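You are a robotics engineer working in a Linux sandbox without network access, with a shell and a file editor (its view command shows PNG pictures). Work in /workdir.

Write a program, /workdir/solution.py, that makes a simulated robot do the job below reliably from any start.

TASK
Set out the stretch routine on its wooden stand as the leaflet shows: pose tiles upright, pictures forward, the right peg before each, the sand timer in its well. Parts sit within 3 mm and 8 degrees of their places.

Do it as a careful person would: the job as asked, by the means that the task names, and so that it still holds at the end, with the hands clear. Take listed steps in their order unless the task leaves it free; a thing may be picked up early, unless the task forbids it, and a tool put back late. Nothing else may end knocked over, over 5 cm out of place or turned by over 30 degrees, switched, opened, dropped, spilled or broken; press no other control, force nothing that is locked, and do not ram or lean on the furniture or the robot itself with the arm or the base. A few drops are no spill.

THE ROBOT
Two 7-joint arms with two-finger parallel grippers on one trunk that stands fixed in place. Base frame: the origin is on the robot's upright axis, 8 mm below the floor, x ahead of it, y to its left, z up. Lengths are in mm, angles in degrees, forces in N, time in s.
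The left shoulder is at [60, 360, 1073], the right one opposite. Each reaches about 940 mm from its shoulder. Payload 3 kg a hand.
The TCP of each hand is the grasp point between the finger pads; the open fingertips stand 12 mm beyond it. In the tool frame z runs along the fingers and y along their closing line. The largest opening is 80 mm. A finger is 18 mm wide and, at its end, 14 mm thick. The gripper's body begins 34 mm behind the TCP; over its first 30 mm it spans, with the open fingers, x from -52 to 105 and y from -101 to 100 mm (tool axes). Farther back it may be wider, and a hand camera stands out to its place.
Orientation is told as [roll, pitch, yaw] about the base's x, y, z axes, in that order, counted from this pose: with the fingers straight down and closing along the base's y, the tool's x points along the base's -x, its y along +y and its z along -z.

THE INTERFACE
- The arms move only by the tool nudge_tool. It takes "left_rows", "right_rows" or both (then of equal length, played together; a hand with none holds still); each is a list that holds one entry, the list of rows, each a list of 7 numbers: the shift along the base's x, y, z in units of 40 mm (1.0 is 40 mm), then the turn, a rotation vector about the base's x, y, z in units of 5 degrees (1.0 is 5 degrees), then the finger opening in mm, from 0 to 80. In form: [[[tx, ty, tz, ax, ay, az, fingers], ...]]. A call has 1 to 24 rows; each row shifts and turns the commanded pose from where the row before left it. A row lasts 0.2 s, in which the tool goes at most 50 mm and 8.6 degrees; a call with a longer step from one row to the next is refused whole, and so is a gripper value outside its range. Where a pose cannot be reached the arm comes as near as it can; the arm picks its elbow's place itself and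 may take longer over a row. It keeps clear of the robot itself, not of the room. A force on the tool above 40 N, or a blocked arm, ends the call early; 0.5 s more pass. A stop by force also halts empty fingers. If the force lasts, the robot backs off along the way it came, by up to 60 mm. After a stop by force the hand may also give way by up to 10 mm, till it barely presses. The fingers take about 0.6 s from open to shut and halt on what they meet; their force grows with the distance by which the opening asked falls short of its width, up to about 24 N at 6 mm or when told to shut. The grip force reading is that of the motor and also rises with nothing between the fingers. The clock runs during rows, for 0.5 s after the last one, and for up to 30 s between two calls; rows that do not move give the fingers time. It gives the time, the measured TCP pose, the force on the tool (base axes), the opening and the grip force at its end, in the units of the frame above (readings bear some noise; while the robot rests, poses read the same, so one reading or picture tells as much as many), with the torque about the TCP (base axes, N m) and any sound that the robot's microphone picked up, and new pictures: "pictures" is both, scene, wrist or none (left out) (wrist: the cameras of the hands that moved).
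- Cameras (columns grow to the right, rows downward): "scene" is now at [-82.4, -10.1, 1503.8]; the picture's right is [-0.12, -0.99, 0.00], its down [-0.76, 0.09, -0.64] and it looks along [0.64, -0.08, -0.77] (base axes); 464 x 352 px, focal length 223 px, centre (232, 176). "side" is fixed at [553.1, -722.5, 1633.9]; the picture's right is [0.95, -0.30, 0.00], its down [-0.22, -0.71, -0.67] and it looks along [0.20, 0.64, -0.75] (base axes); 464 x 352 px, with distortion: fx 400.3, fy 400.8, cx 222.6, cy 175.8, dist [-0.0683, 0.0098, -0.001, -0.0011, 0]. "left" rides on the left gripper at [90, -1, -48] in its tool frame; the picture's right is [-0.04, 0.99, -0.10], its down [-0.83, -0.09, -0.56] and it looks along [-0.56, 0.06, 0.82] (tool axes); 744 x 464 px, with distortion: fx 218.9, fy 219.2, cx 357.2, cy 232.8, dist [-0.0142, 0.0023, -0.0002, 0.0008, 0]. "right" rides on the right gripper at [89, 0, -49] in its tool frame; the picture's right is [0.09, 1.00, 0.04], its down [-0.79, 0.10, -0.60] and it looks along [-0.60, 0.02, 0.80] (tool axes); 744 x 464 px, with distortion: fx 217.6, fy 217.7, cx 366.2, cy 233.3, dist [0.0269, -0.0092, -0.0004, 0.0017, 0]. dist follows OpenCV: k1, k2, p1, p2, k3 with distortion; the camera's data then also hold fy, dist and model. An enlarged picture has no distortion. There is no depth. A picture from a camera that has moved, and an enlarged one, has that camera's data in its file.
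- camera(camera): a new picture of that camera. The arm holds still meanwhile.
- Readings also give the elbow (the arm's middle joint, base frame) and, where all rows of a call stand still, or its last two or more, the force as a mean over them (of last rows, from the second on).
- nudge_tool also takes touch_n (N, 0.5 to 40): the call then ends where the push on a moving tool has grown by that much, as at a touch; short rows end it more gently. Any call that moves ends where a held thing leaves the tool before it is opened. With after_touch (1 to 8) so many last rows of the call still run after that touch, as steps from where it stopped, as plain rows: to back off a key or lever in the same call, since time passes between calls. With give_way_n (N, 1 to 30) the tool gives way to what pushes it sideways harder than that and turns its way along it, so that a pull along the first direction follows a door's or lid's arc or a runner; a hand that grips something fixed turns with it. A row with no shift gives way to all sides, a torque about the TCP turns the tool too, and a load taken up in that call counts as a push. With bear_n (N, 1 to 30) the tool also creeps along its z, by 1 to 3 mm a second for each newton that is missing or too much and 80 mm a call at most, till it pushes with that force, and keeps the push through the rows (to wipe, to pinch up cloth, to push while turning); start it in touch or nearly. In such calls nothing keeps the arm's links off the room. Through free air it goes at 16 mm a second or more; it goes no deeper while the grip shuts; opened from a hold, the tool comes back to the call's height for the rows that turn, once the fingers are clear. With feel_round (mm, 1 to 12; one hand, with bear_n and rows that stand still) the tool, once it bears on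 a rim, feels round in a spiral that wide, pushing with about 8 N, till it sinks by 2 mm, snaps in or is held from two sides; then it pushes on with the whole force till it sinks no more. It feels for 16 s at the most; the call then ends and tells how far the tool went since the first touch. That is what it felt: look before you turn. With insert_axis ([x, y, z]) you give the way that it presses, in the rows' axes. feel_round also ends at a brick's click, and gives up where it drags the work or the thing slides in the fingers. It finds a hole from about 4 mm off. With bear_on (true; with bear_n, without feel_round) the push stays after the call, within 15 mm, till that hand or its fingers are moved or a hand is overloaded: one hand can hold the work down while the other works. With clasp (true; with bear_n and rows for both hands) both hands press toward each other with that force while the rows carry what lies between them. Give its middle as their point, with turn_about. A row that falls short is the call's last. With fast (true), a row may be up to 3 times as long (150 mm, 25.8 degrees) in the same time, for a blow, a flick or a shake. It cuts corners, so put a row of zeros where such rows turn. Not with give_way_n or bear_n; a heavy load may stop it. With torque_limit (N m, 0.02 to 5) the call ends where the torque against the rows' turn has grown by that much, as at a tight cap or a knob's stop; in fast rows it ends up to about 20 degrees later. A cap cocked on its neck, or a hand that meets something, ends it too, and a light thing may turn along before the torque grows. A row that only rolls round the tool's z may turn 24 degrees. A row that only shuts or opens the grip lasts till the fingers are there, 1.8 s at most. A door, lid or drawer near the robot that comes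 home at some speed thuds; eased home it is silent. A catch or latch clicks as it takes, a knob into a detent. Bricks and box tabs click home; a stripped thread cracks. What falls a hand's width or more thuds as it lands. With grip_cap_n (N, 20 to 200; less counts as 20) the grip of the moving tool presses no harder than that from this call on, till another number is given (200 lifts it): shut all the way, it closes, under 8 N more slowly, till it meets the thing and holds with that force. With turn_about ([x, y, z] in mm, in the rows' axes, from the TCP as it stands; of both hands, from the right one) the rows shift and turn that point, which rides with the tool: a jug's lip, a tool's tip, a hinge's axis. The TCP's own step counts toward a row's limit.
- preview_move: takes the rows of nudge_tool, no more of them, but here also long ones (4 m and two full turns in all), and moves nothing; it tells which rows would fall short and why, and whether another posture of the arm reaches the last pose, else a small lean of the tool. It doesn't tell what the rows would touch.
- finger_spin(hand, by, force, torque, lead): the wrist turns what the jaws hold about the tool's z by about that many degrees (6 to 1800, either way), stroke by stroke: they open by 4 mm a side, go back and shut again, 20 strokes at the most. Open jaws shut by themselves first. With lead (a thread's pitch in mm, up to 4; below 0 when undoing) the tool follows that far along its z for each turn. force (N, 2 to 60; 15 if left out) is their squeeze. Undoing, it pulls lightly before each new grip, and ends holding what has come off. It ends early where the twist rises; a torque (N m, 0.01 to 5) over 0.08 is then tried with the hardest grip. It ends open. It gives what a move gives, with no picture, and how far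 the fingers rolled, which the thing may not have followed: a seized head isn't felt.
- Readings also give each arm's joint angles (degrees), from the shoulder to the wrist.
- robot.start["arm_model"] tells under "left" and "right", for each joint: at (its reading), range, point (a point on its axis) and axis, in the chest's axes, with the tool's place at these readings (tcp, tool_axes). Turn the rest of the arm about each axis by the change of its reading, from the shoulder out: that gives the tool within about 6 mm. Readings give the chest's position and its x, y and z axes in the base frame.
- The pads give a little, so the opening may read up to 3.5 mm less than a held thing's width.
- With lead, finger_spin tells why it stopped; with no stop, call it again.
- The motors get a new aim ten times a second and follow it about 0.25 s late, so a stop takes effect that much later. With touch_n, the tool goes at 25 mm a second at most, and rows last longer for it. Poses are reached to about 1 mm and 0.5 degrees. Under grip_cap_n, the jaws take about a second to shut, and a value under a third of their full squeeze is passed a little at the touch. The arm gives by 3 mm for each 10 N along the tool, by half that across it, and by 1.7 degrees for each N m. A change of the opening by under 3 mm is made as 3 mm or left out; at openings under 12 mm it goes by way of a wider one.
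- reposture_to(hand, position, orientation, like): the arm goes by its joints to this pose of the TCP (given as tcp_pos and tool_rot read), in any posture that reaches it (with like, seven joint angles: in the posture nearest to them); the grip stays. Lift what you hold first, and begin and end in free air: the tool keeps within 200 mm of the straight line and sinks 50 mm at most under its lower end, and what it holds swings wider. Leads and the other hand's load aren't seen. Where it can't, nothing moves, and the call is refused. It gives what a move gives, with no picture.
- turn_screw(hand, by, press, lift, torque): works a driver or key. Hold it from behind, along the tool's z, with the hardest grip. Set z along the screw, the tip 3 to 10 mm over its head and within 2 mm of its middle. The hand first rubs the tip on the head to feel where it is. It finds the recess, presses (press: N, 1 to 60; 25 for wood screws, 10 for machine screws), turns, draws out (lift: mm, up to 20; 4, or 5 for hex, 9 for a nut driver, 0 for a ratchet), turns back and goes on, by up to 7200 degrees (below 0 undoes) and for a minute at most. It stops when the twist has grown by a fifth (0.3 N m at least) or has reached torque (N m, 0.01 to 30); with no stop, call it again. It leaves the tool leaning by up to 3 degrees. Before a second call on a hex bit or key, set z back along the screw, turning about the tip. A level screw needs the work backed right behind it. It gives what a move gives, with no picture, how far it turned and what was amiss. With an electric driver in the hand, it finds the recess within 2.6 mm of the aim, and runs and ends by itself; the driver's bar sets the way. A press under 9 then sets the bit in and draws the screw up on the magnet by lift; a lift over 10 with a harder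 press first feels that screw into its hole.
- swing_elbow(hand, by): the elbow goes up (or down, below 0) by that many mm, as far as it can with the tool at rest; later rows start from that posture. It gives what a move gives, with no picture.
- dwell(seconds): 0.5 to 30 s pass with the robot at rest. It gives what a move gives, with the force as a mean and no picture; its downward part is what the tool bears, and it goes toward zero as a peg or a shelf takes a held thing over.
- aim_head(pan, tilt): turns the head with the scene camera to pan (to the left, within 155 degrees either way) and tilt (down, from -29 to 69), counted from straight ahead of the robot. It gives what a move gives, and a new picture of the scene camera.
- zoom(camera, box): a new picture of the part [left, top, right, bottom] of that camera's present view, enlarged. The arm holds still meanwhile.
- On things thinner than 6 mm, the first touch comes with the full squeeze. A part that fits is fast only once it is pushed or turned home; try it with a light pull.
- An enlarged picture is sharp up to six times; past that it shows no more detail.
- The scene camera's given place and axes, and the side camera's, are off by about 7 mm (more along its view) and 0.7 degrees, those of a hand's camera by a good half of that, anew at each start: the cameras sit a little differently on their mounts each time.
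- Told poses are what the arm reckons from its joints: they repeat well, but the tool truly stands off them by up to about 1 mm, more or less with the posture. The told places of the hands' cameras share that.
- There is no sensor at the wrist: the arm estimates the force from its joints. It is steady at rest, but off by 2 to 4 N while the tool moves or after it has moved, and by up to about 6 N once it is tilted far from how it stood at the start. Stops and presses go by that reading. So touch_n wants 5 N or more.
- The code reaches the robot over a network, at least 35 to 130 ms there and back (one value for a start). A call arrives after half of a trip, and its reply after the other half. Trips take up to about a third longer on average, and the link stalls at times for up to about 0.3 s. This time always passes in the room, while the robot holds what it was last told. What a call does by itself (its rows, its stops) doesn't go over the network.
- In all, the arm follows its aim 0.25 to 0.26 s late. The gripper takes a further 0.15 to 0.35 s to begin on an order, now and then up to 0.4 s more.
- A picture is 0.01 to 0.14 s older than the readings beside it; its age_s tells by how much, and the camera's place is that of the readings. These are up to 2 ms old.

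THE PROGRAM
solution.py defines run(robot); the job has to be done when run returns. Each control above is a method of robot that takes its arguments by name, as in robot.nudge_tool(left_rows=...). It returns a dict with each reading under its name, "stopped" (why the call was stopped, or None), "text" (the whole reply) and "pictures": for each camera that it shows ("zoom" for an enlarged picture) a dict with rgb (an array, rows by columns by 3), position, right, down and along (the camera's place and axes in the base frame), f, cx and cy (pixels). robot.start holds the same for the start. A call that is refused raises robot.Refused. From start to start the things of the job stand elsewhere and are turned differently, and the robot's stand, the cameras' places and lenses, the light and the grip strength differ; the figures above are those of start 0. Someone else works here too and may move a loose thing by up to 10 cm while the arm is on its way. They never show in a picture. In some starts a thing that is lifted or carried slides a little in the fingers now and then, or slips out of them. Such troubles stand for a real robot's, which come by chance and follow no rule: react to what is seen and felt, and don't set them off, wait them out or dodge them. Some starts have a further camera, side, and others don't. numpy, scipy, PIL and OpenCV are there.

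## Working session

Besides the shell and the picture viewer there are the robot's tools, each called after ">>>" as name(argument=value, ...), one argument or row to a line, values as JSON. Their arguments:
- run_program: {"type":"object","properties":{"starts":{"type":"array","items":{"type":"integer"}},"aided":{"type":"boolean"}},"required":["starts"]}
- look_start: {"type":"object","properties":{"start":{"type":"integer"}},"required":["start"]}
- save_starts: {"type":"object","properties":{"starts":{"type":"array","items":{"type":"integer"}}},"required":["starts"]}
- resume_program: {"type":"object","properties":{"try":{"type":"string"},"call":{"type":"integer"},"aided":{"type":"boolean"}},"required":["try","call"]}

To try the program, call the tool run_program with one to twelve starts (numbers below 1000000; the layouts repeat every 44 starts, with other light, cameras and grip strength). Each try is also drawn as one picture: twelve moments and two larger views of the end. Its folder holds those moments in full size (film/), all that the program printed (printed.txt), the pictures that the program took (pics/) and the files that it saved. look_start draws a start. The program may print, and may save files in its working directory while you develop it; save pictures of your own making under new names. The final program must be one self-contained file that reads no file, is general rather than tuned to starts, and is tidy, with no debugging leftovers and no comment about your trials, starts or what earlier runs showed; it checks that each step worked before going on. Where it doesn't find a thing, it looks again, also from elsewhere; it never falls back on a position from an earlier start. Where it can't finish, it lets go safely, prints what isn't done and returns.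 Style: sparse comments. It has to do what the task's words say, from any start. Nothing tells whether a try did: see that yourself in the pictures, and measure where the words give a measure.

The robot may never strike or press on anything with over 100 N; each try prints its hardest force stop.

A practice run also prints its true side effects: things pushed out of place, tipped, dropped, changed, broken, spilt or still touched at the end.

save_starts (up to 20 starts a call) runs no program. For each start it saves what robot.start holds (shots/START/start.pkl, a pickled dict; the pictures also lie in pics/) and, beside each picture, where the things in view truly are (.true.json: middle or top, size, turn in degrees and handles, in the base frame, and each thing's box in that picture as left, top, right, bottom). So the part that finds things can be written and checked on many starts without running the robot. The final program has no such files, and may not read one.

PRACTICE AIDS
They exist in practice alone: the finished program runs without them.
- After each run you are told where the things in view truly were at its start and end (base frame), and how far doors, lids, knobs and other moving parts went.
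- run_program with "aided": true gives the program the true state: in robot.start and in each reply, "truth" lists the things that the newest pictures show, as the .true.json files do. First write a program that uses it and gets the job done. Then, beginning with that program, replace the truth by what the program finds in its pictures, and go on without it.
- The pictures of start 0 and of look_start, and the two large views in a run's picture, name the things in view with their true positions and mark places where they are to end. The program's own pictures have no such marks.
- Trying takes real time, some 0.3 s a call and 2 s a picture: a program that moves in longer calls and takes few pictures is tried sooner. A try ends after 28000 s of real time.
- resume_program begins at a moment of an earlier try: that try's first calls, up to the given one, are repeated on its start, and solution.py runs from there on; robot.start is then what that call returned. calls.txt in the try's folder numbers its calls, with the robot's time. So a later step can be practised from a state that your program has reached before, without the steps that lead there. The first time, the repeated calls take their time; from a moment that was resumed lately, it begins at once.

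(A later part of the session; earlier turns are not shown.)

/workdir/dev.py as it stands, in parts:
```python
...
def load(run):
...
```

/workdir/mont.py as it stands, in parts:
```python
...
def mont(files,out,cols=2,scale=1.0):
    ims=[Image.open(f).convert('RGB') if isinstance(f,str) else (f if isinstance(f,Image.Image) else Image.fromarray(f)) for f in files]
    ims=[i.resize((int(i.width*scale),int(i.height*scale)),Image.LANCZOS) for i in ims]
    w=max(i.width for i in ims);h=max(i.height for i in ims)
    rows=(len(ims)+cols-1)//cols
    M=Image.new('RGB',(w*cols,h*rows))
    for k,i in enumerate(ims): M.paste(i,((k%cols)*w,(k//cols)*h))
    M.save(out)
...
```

View /workdir/tmp/c.png

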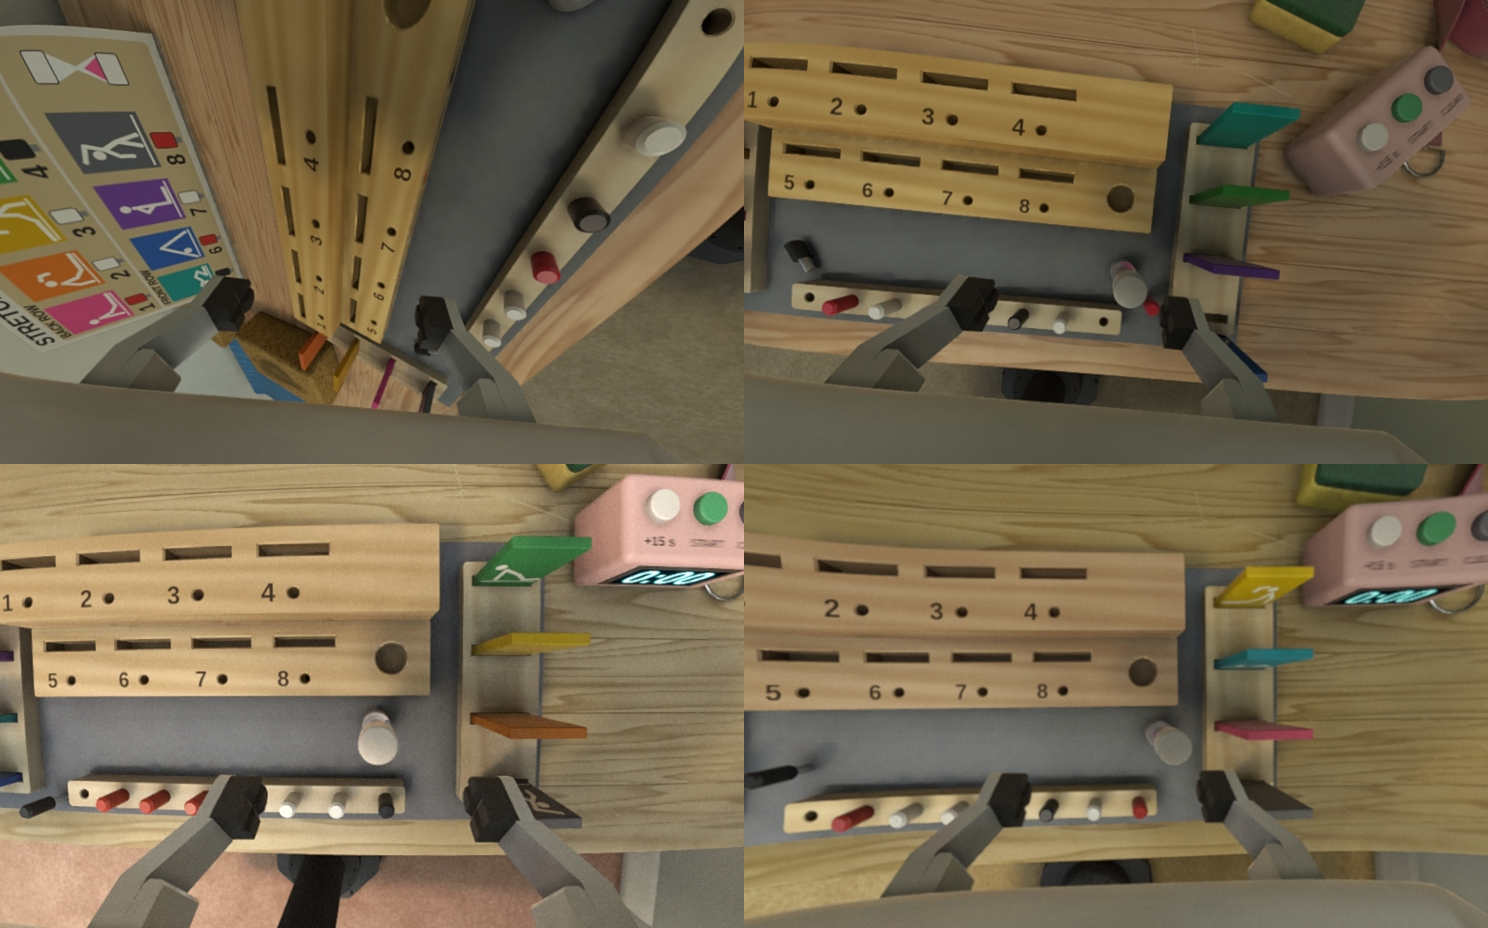

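```bash
cd /workdir && ls && ls src tmp runs && cat src/a_base.py src/c_view.py
```

```text
ba.py
ba2.py
dev.py
geo.py
mont.py
pics
probe_lib.py
runs
shots
solution.py
src
start0
tmp
truth.py
runs:
002_start1
003_start0
004_start0
005_start9
006_start9
007_start9
008_start0
008_start1
008_start2
008_start3
008_start4
008_start5
008_start6
008_start7
008_start8
008_start9

src:
a_base.py
c_view.py
dev_tail.py
f_arm.py

tmp:
a.png
b.png
ba.pkl
c.png
collect.py
"""Sets out the stretch routine: pose tiles, breath pegs and sand timer on their stand.

Poses are 4 x 4 matrices in the base frame (mm, degrees). The frames of the stand and the mat
have x away from the robot, y to its left and z = 0 on the mat. A part's frame has its origin
in the middle of its foot and z along it; a tile's picture faces its -x.
"""
import heapq
import itertools
from dataclasses import dataclass

import cv2
import numpy as np
from scipy.optimize import least_squares, linear_sum_assignment
from scipy.spatial.transform import Rotation

UP = np.array([0.0, 0.0, 1.0])
RANDOM = np.random.default_rng(0)


class Trouble(Exception):
    """A step did not work out."""


# ---------------------------------------------------------------- geometry

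def pose(position=(0, 0, 0), turn=(0, 0, 0)):
    """One pose or many, from positions and rotation vectors."""
    position, turn = np.broadcast_arrays(np.asarray(position, float), np.asarray(turn, float))
    out = np.zeros(position.shape[:-1] + (4, 4))
    matrices = Rotation.from_rotvec(np.radians(turn).reshape(-1, 3)).as_matrix()
    out[..., :3, :3] = matrices.reshape(position.shape[:-1] + (3, 3))
    out[..., :3, 3] = position
    out[..., 3, 3] = 1
    return out


def level(x, y, z, yaw=0):
    x, y, z, yaw = np.broadcast_arrays(x, y, z, yaw)
    return pose(np.stack([x, y, z], -1), yaw[..., None] * UP)


def inverse(frame):
    return np.linalg.inv(frame)


def apply(frame, points):
    points = np.asarray(points, frame.dtype)
    shift = frame[:, None, :3, 3] if frame.ndim == 3 else frame[:3, 3]
    return points @ np.swapaxes(frame[..., :3, :3], -1, -2) + shift


def shifted(frame, by):
    out = frame.copy()
    out[..., :3, 3] += by
    return out


def turn_of(frame):
    return Rotation.from_matrix(frame[..., :3, :3]).as_rotvec(degrees=True)


def yaw_of(frame):
    return np.degrees(np.arctan2(frame[..., 1, 0], frame[..., 0, 0]))


def norm(vectors):
    return np.sqrt(np.einsum('...i,...i', vectors, vectors))


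def unit(vectors):
    return vectors / np.maximum(norm(vectors), 1e-9)[..., None]


def angle(a, b):
    return np.degrees(np.arccos(np.clip(np.sum(unit(a) * unit(b), -1), -1, 1)))


def grid(*axes):
    return np.stack(np.meshgrid(*axes, indexing='ij'), -1).reshape(-1, len(axes)).astype(float)


def box(x, y, z, frame=np.eye(4)):
    """A box from its spans in a frame, as its middle's pose and its half sizes."""
    spans = np.array([x, y, z], float)
    return frame @ pose(spans.mean(1)), np.ptp(spans, axis=1) / 2


def placed(boxes, frame):
    return [(frame @ middle, half) for middle, half in boxes]


# ---------------------------------------------------------------- the kit's dimensions

COLUMNS = (145, 71, -3, -77)
SLOTS = np.array([(x, y, z) for x, z in ((102, 52), (38, 24)) for y in COLUMNS], float)
HOLES = SLOTS - (32, 0, 0)
WELL = np.array([22.0, -152.0, 24.0])
DIGITS = HOLES + [(-0.1, 18.9, 0), (0.2, 18.7, 0), (0.2, 18.3, 0), (0.05, 18.15, 0),
                  (0.5, 18.9, 0), (0.0, 19.25, 0), (1.8, 18.6, 0), (0.25, 18.5, 0)]
STAND_BOXES = [box((-10, 54), (-185, 185), (0, 24)), box((54, 118), (-185, 185), (0, 52))]
RACK_SLOTS = [(x, 0, 15) for x in (-93, -31, 31, 93)]
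RACK_BOX = box((-108, 108), (-35, 35), (0, 15))
STRIP_HOLES = [(0, y, 18) for y in range(-147, 148, 42)]
STRIP_BOX = box((-13, 13), (-164, 164), (0, 18))
MAT_HALF = (125, 300)
MAT_THICKNESS = 4


# ---------------------------------------------------------------- pictures

class View:
    """A picture, freed of distortion, with its camera's told pose and that pose's correction."""

    def __init__(self, picture, mount):
        axes = np.array([picture['right'], picture['down'], picture['along']]).T
        self.told = pose(picture['position'], turn_of(axes))
        self.mount = mount
        self.focal = np.array([picture['f'], picture.get('fy', picture['f'])], np.float32)
        self.centre = np.array([picture['cx'], picture['cy']], np.float32) - 0.5
        self.rgb = np.asarray(picture['rgb'], np.float32)
        self.size = np.array(self.rgb.shape[1::-1])
        if picture.get('dist') is not None:
            lens = np.eye(3)
            lens[[0, 1], [0, 1]], lens[:2, 2] = self.focal, self.centre
            maps = cv2.initUndistortRectifyMap(lens, np.array(picture['dist'], float), None, lens,
                                               tuple(self.size.tolist()), cv2.CV_32FC1)
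            self.rgb = cv2.remap(self.rgb, *maps, cv2.INTER_CUBIC,
                                 borderMode=cv2.BORDER_REPLICATE).clip(0, 255)
        self.hand = []

    @property
    def pose(self):
        return self.told @ self.mount

    def project(self, points):
        local = apply(inverse(self.pose).astype(points.dtype), points)
        return local[..., :2] / np.maximum(local[..., 2:], 1) * self.focal + self.centre

    def rays(self, pixels):
        flat = (pixels - self.centre) / self.focal
        return unit(np.concatenate([flat, np.ones_like(flat[..., :1])], -1) @ self.pose[:3, :3].T)

    def shows(self, pixels):
        return ((pixels > 2) & (pixels < self.size - 3)).all(-1)

    def mm_per_pixel(self, point):
        return (point - self.pose[:3, 3]) @ self.pose[:3, 2] / self.focal[0]


def sample(image, pixels):
    """Interpolated values of an image at any array of pixels."""
    flat = pixels.reshape(-1, 2).astype(np.float32)
    padded = np.pad(flat, ((0, 1024 - len(flat) % 1024), (0, 0))).reshape(-1, 1024, 2)
    values = cv2.remap(image, padded, None, cv2.INTER_LINEAR, borderMode=cv2.BORDER_REPLICATE)
    values = values.reshape((-1,) + image.shape[2:])[:len(flat)]
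    return values.reshape(pixels.shape[:-1] + image.shape[2:])


def closed(image, size):
    return cv2.morphologyEx(image, cv2.MORPH_CLOSE, np.ones((int(size) | 1,) * 2, np.uint8))


def find_stand(view, middle, spread):
    """The stand's pose from its eight dark slots, searched round (x, y, z, yaw), or None."""
    warm = view.rgb[..., 0] - 0.4 * view.rgb[..., 2]
    warm = cv2.GaussianBlur(np.log(warm.clip(0) + 12), (0, 0), 0.7)
    inner = np.array([(0, -18, 0), (0, -6, 0), (0, 6, 0), (0, 18, 0)])
    outer = np.array([(0, -36, 0), (-11, -6, 0), (11, 6, 0), (0, 34, 0)])
    points = (SLOTS[:, None] + np.stack([inner, outer])[:, None]).reshape(-1, 3)

    def rate(guesses):
        pixels = view.project(apply(level(*guesses.T).astype(np.float32), points))
        values = sample(warm, pixels).reshape(len(guesses), 2, 8, 4)
        contrast = (values[:, 1] - values[:, 0]).clip(-0.3, 0.6) / 0.6
        return (contrast.mean(2) + contrast.min(2)).mean(1) / 2

    step = np.array([6, 12, 25, 3.0])
    counts = np.ceil(np.array(spread) / step)
    guesses = grid(*[np.arange(-n, n + 1) for n in counts]) * step + middle
    for scale in (0.5, 0.25, 0.12, 0):
        scores = np.concatenate([rate(guesses[i:i + 8000]) for i in range(0, len(guesses), 8000)])
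        best = guesses[np.argsort(-scores)[:60]]
        guesses = best.repeat(50, 0) + RANDOM.normal(size=(3000, 4)) * step * scale
        guesses = guesses.clip(np.subtract(middle, spread), np.add(middle, spread))
    return level(*np.median(best, axis=0)) if scores.max() > 0.45 else None


def find_digits(view, stand, within):
    """The pixels of the middles of the digits printed on the stand, by the digits' index."""
    found, step = {}, 0.25
    side = np.arange(-within - 12, within + 12, step)
    patch = grid(side, side, [0]).reshape(len(side), len(side), 3)
    plane = patch + UP
    for index, digit in enumerate(DIGITS):
        pixels = view.project(apply(stand, patch + digit))
        grey = sample(view.rgb, pixels)[..., :2].mean(-1)
        dark = grey < 0.72 * closed(cv2.GaussianBlur(grey, (0, 0), 2), 7 / step)
        count, labels, stats, middles = cv2.connectedComponentsWithStats(dark.astype(np.uint8))
        for label in range(1, count):
            width, height = stats[label, 2:4] * step
            if not (7.5 < width < 12.5 and 12 < height < 16.5
                    and norm(middles[label] * step + side[0]) < within):
                continue
            away = cv2.distanceTransform((labels != label).astype(np.uint8), cv2.DIST_L2, 3) * step
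            ink, ring = away < 1.5, (away >= 1.5) & (away < 3)
            wood = plane @ np.linalg.lstsq(plane[ring], grey[ring], rcond=None)[0]
            shade = 1 - grey / np.maximum(wood, 1)
            if abs(shade[ring]).max() < 0.25 and view.shows(pixels[ring]).all():
                middle = np.average(patch[ink], 0, (shade[ink] - 0.05).clip(0))
                found[index] = view.project(apply(stand, middle + digit))
    return found


def digit_errors(view, digits, stand):
    points = apply(stand, DIGITS[list(digits)])
    errors = view.project(points) - np.array(list(digits.values()))
    return errors * view.mm_per_pixel(points)[:, None]


def fit_stand(view, digits, stand, trust):
    """The stand's pose by one view's digits; trust is how far (x, y, z, yaw) may be off."""
    def errors(change):
        return np.r_[digit_errors(view, digits, stand @ level(*change)).ravel() / 0.15,
                     change / trust]
    return stand @ level(*least_squares(errors, np.zeros(4), loss='soft_l1', f_scale=2).x)


def calibrate(sightings, mounts, stand):
    """Corrects the cameras' mounts, in place, so that all views agree; gives the stand's pose."""
    def errors(values):
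        changes = values[4:].reshape(-1, 6)
        for mount, change in zip(mounts, changes):
            mount[:] = pose(change[:3], change[3:])
        out = [(changes / (3, 3, 3, 0.4, 0.4, 0.4)).ravel()]
        for view, digits in sightings:
            off = digit_errors(view, digits, stand @ level(*values[:4]))
            # The arm's own error shifts all digits of a view alike, so their mean counts less.
            out += [(off - off.mean(0)).ravel() / 0.15, off.mean(0) / 0.3]
        return np.concatenate(out)
    values = least_squares(errors, np.zeros(4 + 6 * len(mounts)), loss='soft_l1', f_scale=2).x
    errors(values)
    return stand @ level(*values[:4])
```

```bash
cd /workdir && cat src/f_arm.py src/dev_tail.py tmp/collect.py dev.py mont.py truth.py
```

```text
# ---------------------------------------------------------------- the arms

TOOL_DOWN = np.diag([-1.0, 1.0, -1.0, 1.0])
ARM_LENGTH, WRIST_OFFSET, TOOL_LENGTH = 719, 88, 207


def swing_of(tools):
    """The rotation vector that leans the fingers from straight down to where they point."""
    along = tools[..., :3, 2]
    return unit(np.cross(-UP, along)) * angle(-UP, along)[..., None]


class Arm:
    def __init__(self, robot, name):
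        self.robot, self.name = robot, name
        self.side = 1 if name == 'left' else -1
        self.shoulder = np.add(robot.start['chest position'],
                               robot.start['arm_model'][name]['point'][0])
        self.mount = np.eye(4)
        self.read(robot.start)
        self.aim, self.opening = self.pose, 80.0
        self.lens = View(robot.start['pictures'][name], self.mount)
        self.told_camera = inverse(self.pose) @ self.lens.told

    def read(self, reply):
        turn = Rotation.from_euler('xyz', reply[self.name + '_tool_rot'], degrees=True)
        self.pose = pose(reply[self.name + '_tcp_pos'], turn.as_rotvec(degrees=True)) @ TOOL_DOWN
        self.width = reply[self.name + '_width']
        self.force = np.array(reply[self.name + '_force'])
        self.joints = np.array(reply[self.name + '_joint angles'])

    def spare_reach(self, tools):
        along = tools[..., :3, 2]
        wrist = tools[..., :3, 3] - TOOL_LENGTH * along - self.shoulder
        axial = np.sum(wrist * along, -1)
        return ARM_LENGTH - np.hypot(axial, norm(np.cross(wrist, along)) - WRIST_OFFSET)

    def twist_of(self, tools):
        """The turn about the fingers, counted the way that this wrist can wind."""
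        yaw = yaw_of(pose(turn=-swing_of(tools)) @ tools @ TOOL_DOWN)
        return self.side * ((self.side * yaw + 255) % 360 - 255)

    def between(self, start, end, step=40):
        """Poses a row apart that lead from start to end, slower at both ends."""
        first, last = (np.r_[tool[:3, 3], swing_of(tool), self.twist_of(tool)]
                       for tool in (start, end))
        change = last - first
        rows = max(norm(change[:3]) / step, (norm(change[3:6]) + abs(change[6])) / 8, 1)
        shares = np.cumsum([0.4] + [1] * int(np.ceil(rows - 0.8)) + [0.4])
        values = first + change * (shares / shares[-1])[:, None]
        return list(pose(values[:, :3], values[:, 3:6]) @ level(0, 0, 0, values[:, 6]) @ TOOL_DOWN)

    def rows(self, tools):
        return [[*((b[:3, 3] - a[:3, 3]) / 40).tolist(), *(turn_of(b @ inverse(a)) / 5).tolist(),
                 float(self.opening)] for a, b in zip([self.aim] + tools, tools)]

    def play(self, tools, **options):
        """Goes through the poses, one a row; tells why it stopped early, or None."""
        for first in range(0, len(tools), 24):
            part = tools[first:first + 24]
            reply = self.robot.nudge_tool(**{self.name + '_rows': [self.rows(part)]}, **options)
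            self.read(reply)
            self.aim = part[-1]
            if reply['stopped']:
                self.aim = self.pose
                return reply['stopped']
        return None

    def go(self, *stops, step=40):
        """Goes through free air by way of the stops."""
        tools = []
        for start, end in zip((self.aim,) + stops, stops):
            if abs(end - start).max() > 0.01:
                tools += self.between(start, end, step) + [end]
        stopped = self.play(tools)
        off = inverse(self.aim) @ self.pose
        if stopped or norm(off[:3, 3]) > 4 or norm(turn_of(off)) > 3:
            self.aim = self.pose
            raise Trouble(f'the {self.name} arm did not get there ({stopped})')
        # Each arrival scatters a little, so the reckoned aim follows the readings only slowly.
        self.aim = self.aim @ pose(0.3 * off[:3, 3], 0.3 * turn_of(off))

    def look(self):
        reply = self.robot.camera(camera=self.name)
        return View(reply['pictures'][self.name], self.mount)



_run = run
def run(robot):
    import pickle, time, traceback
    log = []
    def slim(r):
        d = {k: v for k, v in r.items() if k not in ('pictures',)}
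        d['pictures'] = {c: {k: v for k, v in p.items() if k != 'rgb'} for c, p in (r.get('pictures') or {}).items()}
        return d
    class Rec:
        Refused = robot.Refused
        start = robot.start
        def __getattr__(self, name):
            def call(**kw):
                t = time.time()
                try:
                    r = getattr(robot, name)(**kw)
                except robot.Refused as e:
                    log.append((name, kw, {'refused': str(e)}, 0)); print('REFUSED', name, e); raise
                log.append((name, kw, slim(r), time.time() - t))
                return r
            return call
    log.append(('start', {}, slim(robot.start), 0))
    globals()['LOG'] = log
    t0 = time.time()
    try:
        _run(Rec())
    except Exception:
        print('CRASH', traceback.format_exc())
    finally:
        pickle.dump(log, open('log.pkl', 'wb'))
        if 'NOTES' in globals(): pickle.dump(NOTES, open('notes.pkl', 'wb'))
        print('real', round(time.time() - t0), 'in calls', round(sum(l[3] for l in log)), 'cpu', round(time.process_time()))
def zoom(robot, camera, lens, points, mount):
    px = lens.project(points); lo, hi = px.min(0), px.max(0)
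    half = max((hi - lo) / lens.size) * lens.size / 2
    mid = ((lo + hi) / 2).clip(half, lens.size - half)
    r = robot.zoom(camera=camera, box=np.r_[mid - half, mid + half].round().astype(int).tolist())
    return View(r['pictures']['zoom'], mount)
def run(robot):
    arms = [Arm(robot, n) for n in ('left', 'right')]
    def rest(a): return level(400, 500 * a.side, 1100, -90 * a.side) @ TOOL_DOWN
    for a in arms: a.go(rest(a))
    hm = np.eye(4)
    r = robot.aim_head(pan=0, tilt=40)
    lens = View(r['pictures']['scene'], hm)
    v = zoom(robot, 'scene', lens, grid([600, 1050], [-400, 400], [830]), hm)
    S = find_stand(v, (750, 0, 810, 0), (180, 220, 25, 12))
    print('head', S[:3, 3], yaw_of(S))
    zoom(robot, 'scene', lens, apply(S, grid([-150, 150], [-10, 340], [0, 60])), hm)
    zoom(robot, 'scene', lens, apply(S, grid([-150, 150], [-340, 10], [0, 60])), hm)
    zoom(robot, 'scene', lens, apply(S, grid([250, 450], [-270, 270], [0, 280])), hm)
    sight = []
    for a in arms:
        for y, x, z, tilt, tw in ((30, 50, 140, 15, 0), (30+60*a.side, 0, 140, 25, -90), (30, -20, 140, 10, -180), (30, 30, 130, 55, -180), (130*a.side, -40, 150, 35, -180), (200*a.side, -140, 150, 35, -180)):
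            t = S @ pose((x, y, z), (0, -tilt, 0)) @ level(0, 0, 0, tw * a.side) @ TOOL_DOWN
            while a.spare_reach(t) < 25: t = shifted(t, 5 * unit((a.shoulder - t[:3, 3]) * (1, 1, 0)))
            try: a.go(t)
            except Trouble as e: print(e)
            v = a.look()
            if not sight: S = find_stand(v, (*S[:3, 3], yaw_of(S)), (45, 36, 25, 3)); print('wrist', S[:3,3])
            d = find_digits(v, S, 12)
            if len(d) >= 2: sight.append((v, d))
            print(len(d), a.joints)
        a.go(rest(a))
    S = calibrate(sight, [a.mount for a in arms], S)
    print('cal', S[:3, 3], yaw_of(S), [a.mount[:3, 3].round(1) for a in arms])
import pickle, glob, os, json, numpy as np, cv2
from PIL import Image
from mont import mont
np.set_printoptions(precision=2,suppress=True,linewidth=170)
def load(run):
    log=pickle.load(open(f'runs/{run}/log.pkl','rb')); pics=[]
    files=sorted(glob.glob(f'runs/{run}/pics/*.png'),key=lambda f:int(os.path.basename(f).split('_')[0]))
    files=[f for f in files if not os.path.basename(f).startswith('000')]
    k=0
    for i,(name,kw,r,t) in enumerate(log):
        if i==0: continue
        for c,p in r.get('pictures',{}).items():
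            p['file']=files[k]; k+=1; p['cam']=kw.get('camera',c); p['call']=i; p['reply']=r; p['zoom']=c=='zoom'
            pics.append(p)
    return log,pics
def rgb(p):
    if 'rgb' not in p: p['rgb']=np.array(Image.open(p['file']).convert('RGB'))
    return p
import sys
from PIL import Image
def mont(files,out,cols=2,scale=1.0):
    ims=[Image.open(f).convert('RGB') if isinstance(f,str) else (f if isinstance(f,Image.Image) else Image.fromarray(f)) for f in files]
    ims=[i.resize((int(i.width*scale),int(i.height*scale)),Image.LANCZOS) for i in ims]
    w=max(i.width for i in ims);h=max(i.height for i in ims)
    rows=(len(ims)+cols-1)//cols
    M=Image.new('RGB',(w*cols,h*rows))
    for k,i in enumerate(ims): M.paste(i,((k%cols)*w,(k//cols)*h))
    M.save(out)
if __name__=='__main__':
    mont(sys.argv[4:],sys.argv[1],int(sys.argv[2]),float(sys.argv[3]))
import json,glob,numpy as np
def things(s):
    out={}
    for f in glob.glob(f'shots/{s}/pics/*.true.json'):
        for t in json.load(open(f))['things']:
            out[(t['name'],tuple(t.get('centre',t.get('top',[]))))]=t
    return list(out.values())
if __name__=='__main__':
  for s in range(20):
    T=things(s)
    tiles=[t for t in T if 'tile' in t['name']]; pegs=[t for t in T if 'peg' in t['name']]
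    oth=[t for t in T if t not in tiles and t not in pegs]
    zt=np.median([t['centre'][2] for t in tiles]); zp=np.median([t['centre'][2] for t in pegs])
    yaw=np.median([t['yaw']%180 for t in tiles])
    c=np.mean([t['centre'] for t in tiles],0)
    print(s,len(tiles),len(pegs),zt,zp,yaw,c.round(),[ (o['name'],o['centre'],o['size'],o['tilt']) for o in oth])
    for t in tiles:
        if abs(t['centre'][2]-zt)>1.1 or t['tilt']>3: print('    ',t['name'],t['centre'],t['yaw'],t['tilt'],t['foot_top_z'])
    for t in pegs:
        if abs(t['centre'][2]-zp)>1.1 or t['tilt']>3: print('    ',t['name'],t['centre'],t['yaw'],t['tilt'],t['foot_top_z'])

def kit_from_truth(T):
    from scipy.optimize import least_squares
    tiles=np.array([t['centre'] for t in T if 'tile' in t['name']]); pegs=np.array([t['centre'] for t in T if 'peg' in t['name']])
    zt=np.median(tiles[:,2]); zp=np.median(pegs[:,2])
    yaw=np.radians(np.median([t['yaw']%180 for t in T if 'tile' in t['name']])-90)
    c=tiles.mean(0)[:2]
    tiles=tiles[abs(tiles[:,2]-zt)<1.1]; pegs=pegs[abs(pegs[:,2]-zp)<1.1]
    S=np.array([[x,y] for x in(-93,-31,31,93) for y in(-252,252)]); H=np.array([[-109,y] for y in np.arange(-147,148,42)])
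    def loc(q,X):
        cs,sn=np.cos(q[2]),np.sin(q[2]); return (X[:,:2]-q[:2])@np.array([[cs,-sn],[sn,cs]])
    def res(q):
        a=loc(q,tiles); d=a[:,None]-S[None]; return d[np.arange(len(a)),(d**2).sum(2).argmin(1)].ravel()
    q=least_squares(res,[*c,yaw],loss='soft_l1').x
    return q,zt-39,loc(q,tiles),loc(q,pegs),loc
```

```bash
cd /workdir && ls runs/008_start0 runs/008_start0/pics | head -60 && python -c "
from dev import *
log,pics=load('008_start0')
print(log[0][2].keys())
print(json.dumps(log[0][2]['truth'],default=str)[:2500])
mont([p['file'] for p in pics[:5]],'tmp/a.png',3,1.3)
"
```

```text
runs/008_start0:
calls.txt
film
film.png
log.pkl
pics
printed.txt
solution.py

runs/008_start0/pics:
000_left.json
000_left.png
000_right.json
000_right.png
000_scene.json
000_scene.png
000_side.json
000_side.png
004_scene.json
004_scene.png
005_zoom.json
005_zoom.png
006_zoom.json
006_zoom.png
007_zoom.json
007_zoom.png
008_zoom.json
008_zoom.png
011_left.json
011_left.png
013_left.json
013_left.png
016_left.json
016_left.png
018_left.json
018_left.png
020_left.json
020_left.png
023_left.json
023_left.png
027_right.json
027_right.png
029_right.json
029_right.png
032_right.json
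032_right.png
034_right.json
034_right.png
036_right.json
036_right.png
039_right.json
039_right.png
dict_keys(['stopped', 'text', 'time_s', 'left_tcp_pos', 'left_tool_rot', 'left_force', 'left_torque', 'left_width', 'left_finger_force', 'left_joint angles', 'left_elbow', 'right_tcp_pos', 'right_tool_rot', 'right_force', 'right_torque', 'right_width', 'right_finger_force', 'right_joint angles', 'right_elbow', 'chest position', 'chest axes', 'head pan, tilt', 'truth', 'arm_model', 'pictures'])
[{"name": "cobra pose tile", "centre": [714.0, 132.0, 856.0], "size": [52.0, 8.0, 72.0], "yaw": -96.0, "tilt": 0, "foot_top_z": [820.0, 892.0]}, {"name": "left twist pose tile", "centre": [838.0, 119.0, 856.0], "size": [52.0, 8.0, 72.0], "yaw": 84.0, "tilt": 0, "foot_top_z": [820.0, 892.0]}, {"name": "right twist pose tile", "centre": [776.0, 126.0, 856.0], "size": [52.0, 8.0, 72.0], "yaw": 84.0, "tilt": 0, "foot_top_z": [820.0, 892.0]}, {"name": "half plank pose tile", "centre": [722.0, -375.0, 856.0], "size": [52.0, 8.0, 72.0], "yaw": 84.0, "tilt": 0, "foot_top_z": [820.0, 892.0]}, {"name": "child pose tile", "centre": [784.0, -382.0, 856.0], "size": [52.0, 8.0, 72.0], "yaw": 84.0, "tilt": 0, "foot_top_z": [820.0, 892.0]}, {"name": "down dog pose tile", "centre": [574.0, -362.0, 853.0], "size": [52.0, 8.0, 72.0], "yaw": 91.0, "tilt": 0, "foot_top_z": [817.0, 889.0]}, {"name": "tall kneeling pose tile", "centre": [661.0, -369.0, 856.0], "size": [52.0, 8.0, 72.0], "yaw": -96.0, "tilt": 0, "foot_top_z": [820.0, 892.0]}, {"name": "side bend pose tile", "centre": [653.0, 139.0, 856.0], "size": [52.0, 8.0, 72.0], "yaw": 85.0, "tilt": 0, "foot_top_z": [820.0, 892.0]}, {"name": "breath peg", "centre": [625.0, -6.0, 838.0], "size": [14.0, 14.0, 34.0], "yaw": -96.0, "tilt": 0, "foot_top_z":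 [821.0, 855.0]}, {"name": "breath peg", "centre": [616.0, -89.0, 838.0], "size": [14.0, 14.0, 34.0], "yaw": -96.0, "tilt": 0, "foot_top_z": [821.0, 855.0]}, {"name": "breath peg", "centre": [603.0, -215.0, 838.0], "size": [14.0, 14.0, 34.0], "yaw": -96.0, "tilt": 0, "foot_top_z": [821.0, 855.0]}, {"name": "breath peg", "centre": [669.0, 56.0, 823.0], "size": [14.0, 14.0, 34.0], "yaw": 119.0, "tilt": 90, "foot_top_z": [815.0, 832.0]}, {"name": "breath peg", "centre": [607.0, -173.0, 838.0], "size": [14.0, 14.0, 34.0], "yaw": 174.0, "tilt": 0, "foot_top_z": [821.0, 855.0]}, {"name": "breath peg", "centre": [616.0, -305.0, 834.0], "size": [14.0, 14.0, 34.0], "yaw": 172.0, "tilt": 0, "foot_top_z": [817.0, 851.0]}, {"name": "breath peg", "centre": [621.0, -48.0, 838.0], "size": [14.0, 14.0, 34.0], "yaw": -96.0, "tilt": 0, "foot_top_z": [821.0, 855.0]}, {"name": "breath peg", "centre": [612.0, -131.0, 838.0], "size": [14.0, 14.0, 34.0], "yaw": 99.0, "tilt": 0, "foot_top_z": [821.0, 855.0]}]
```

View /workdir/tmp/a.png

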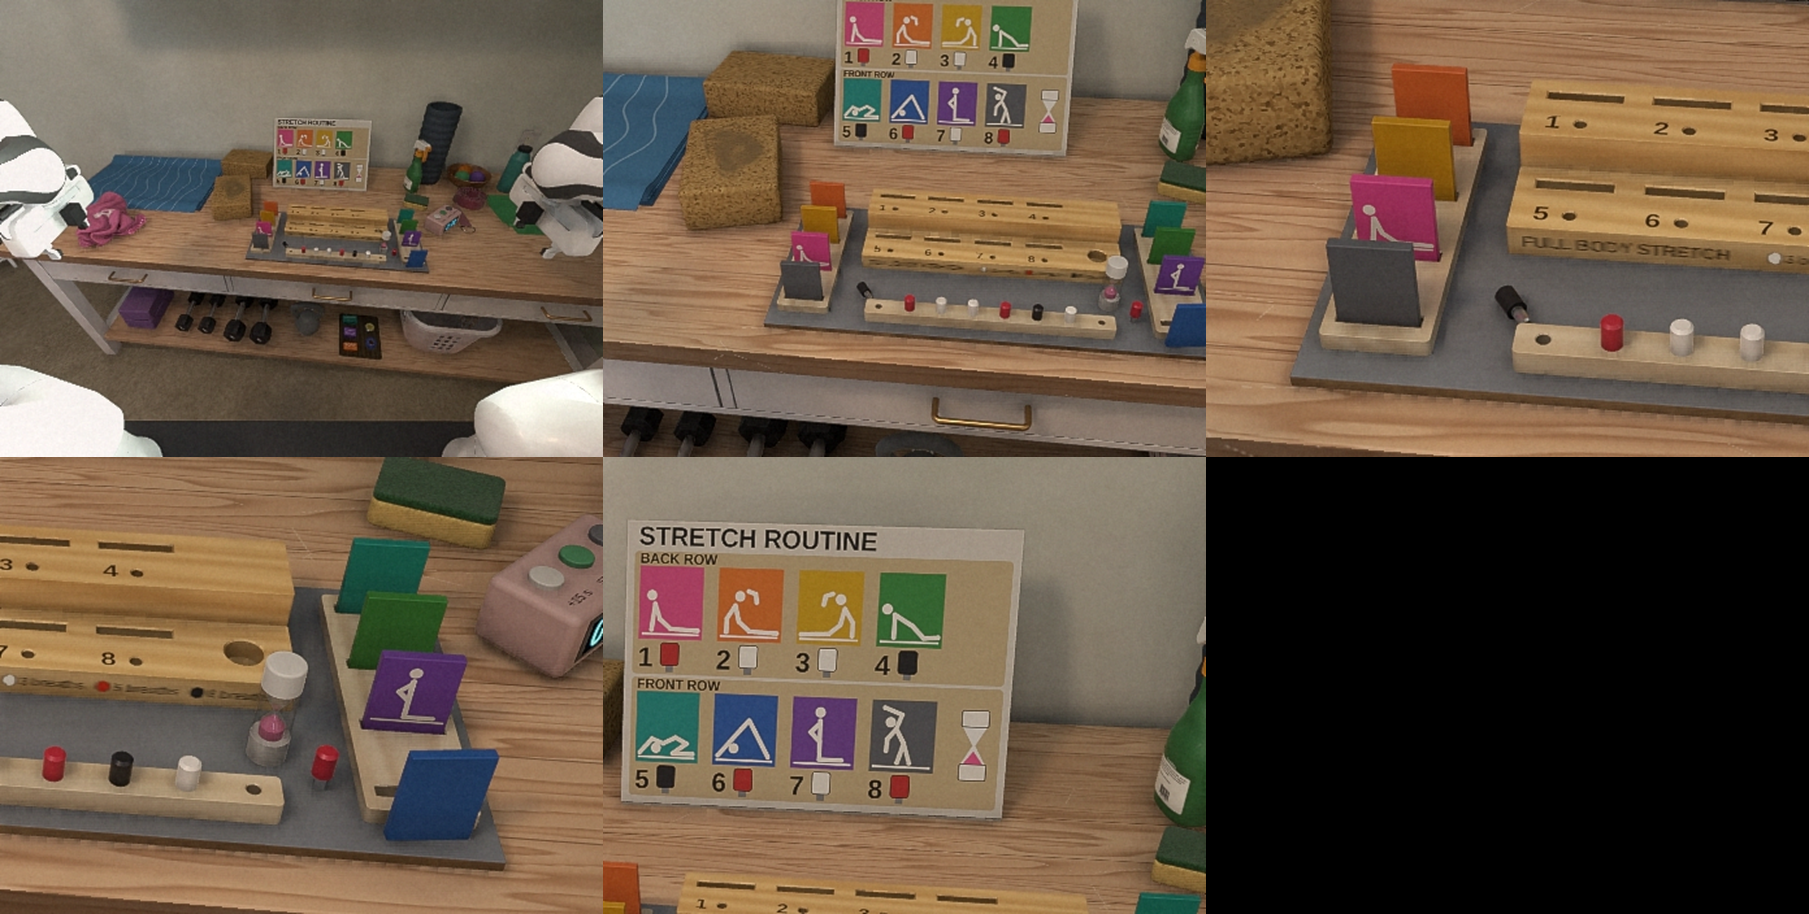

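```bash
cd /workdir && python -c "
from dev import *
log,pics=load('008_start0')
mont([p['file'] for p in pics[5:17]],'tmp/a.png',3,0.9)
"
```

```text
(no output)
```

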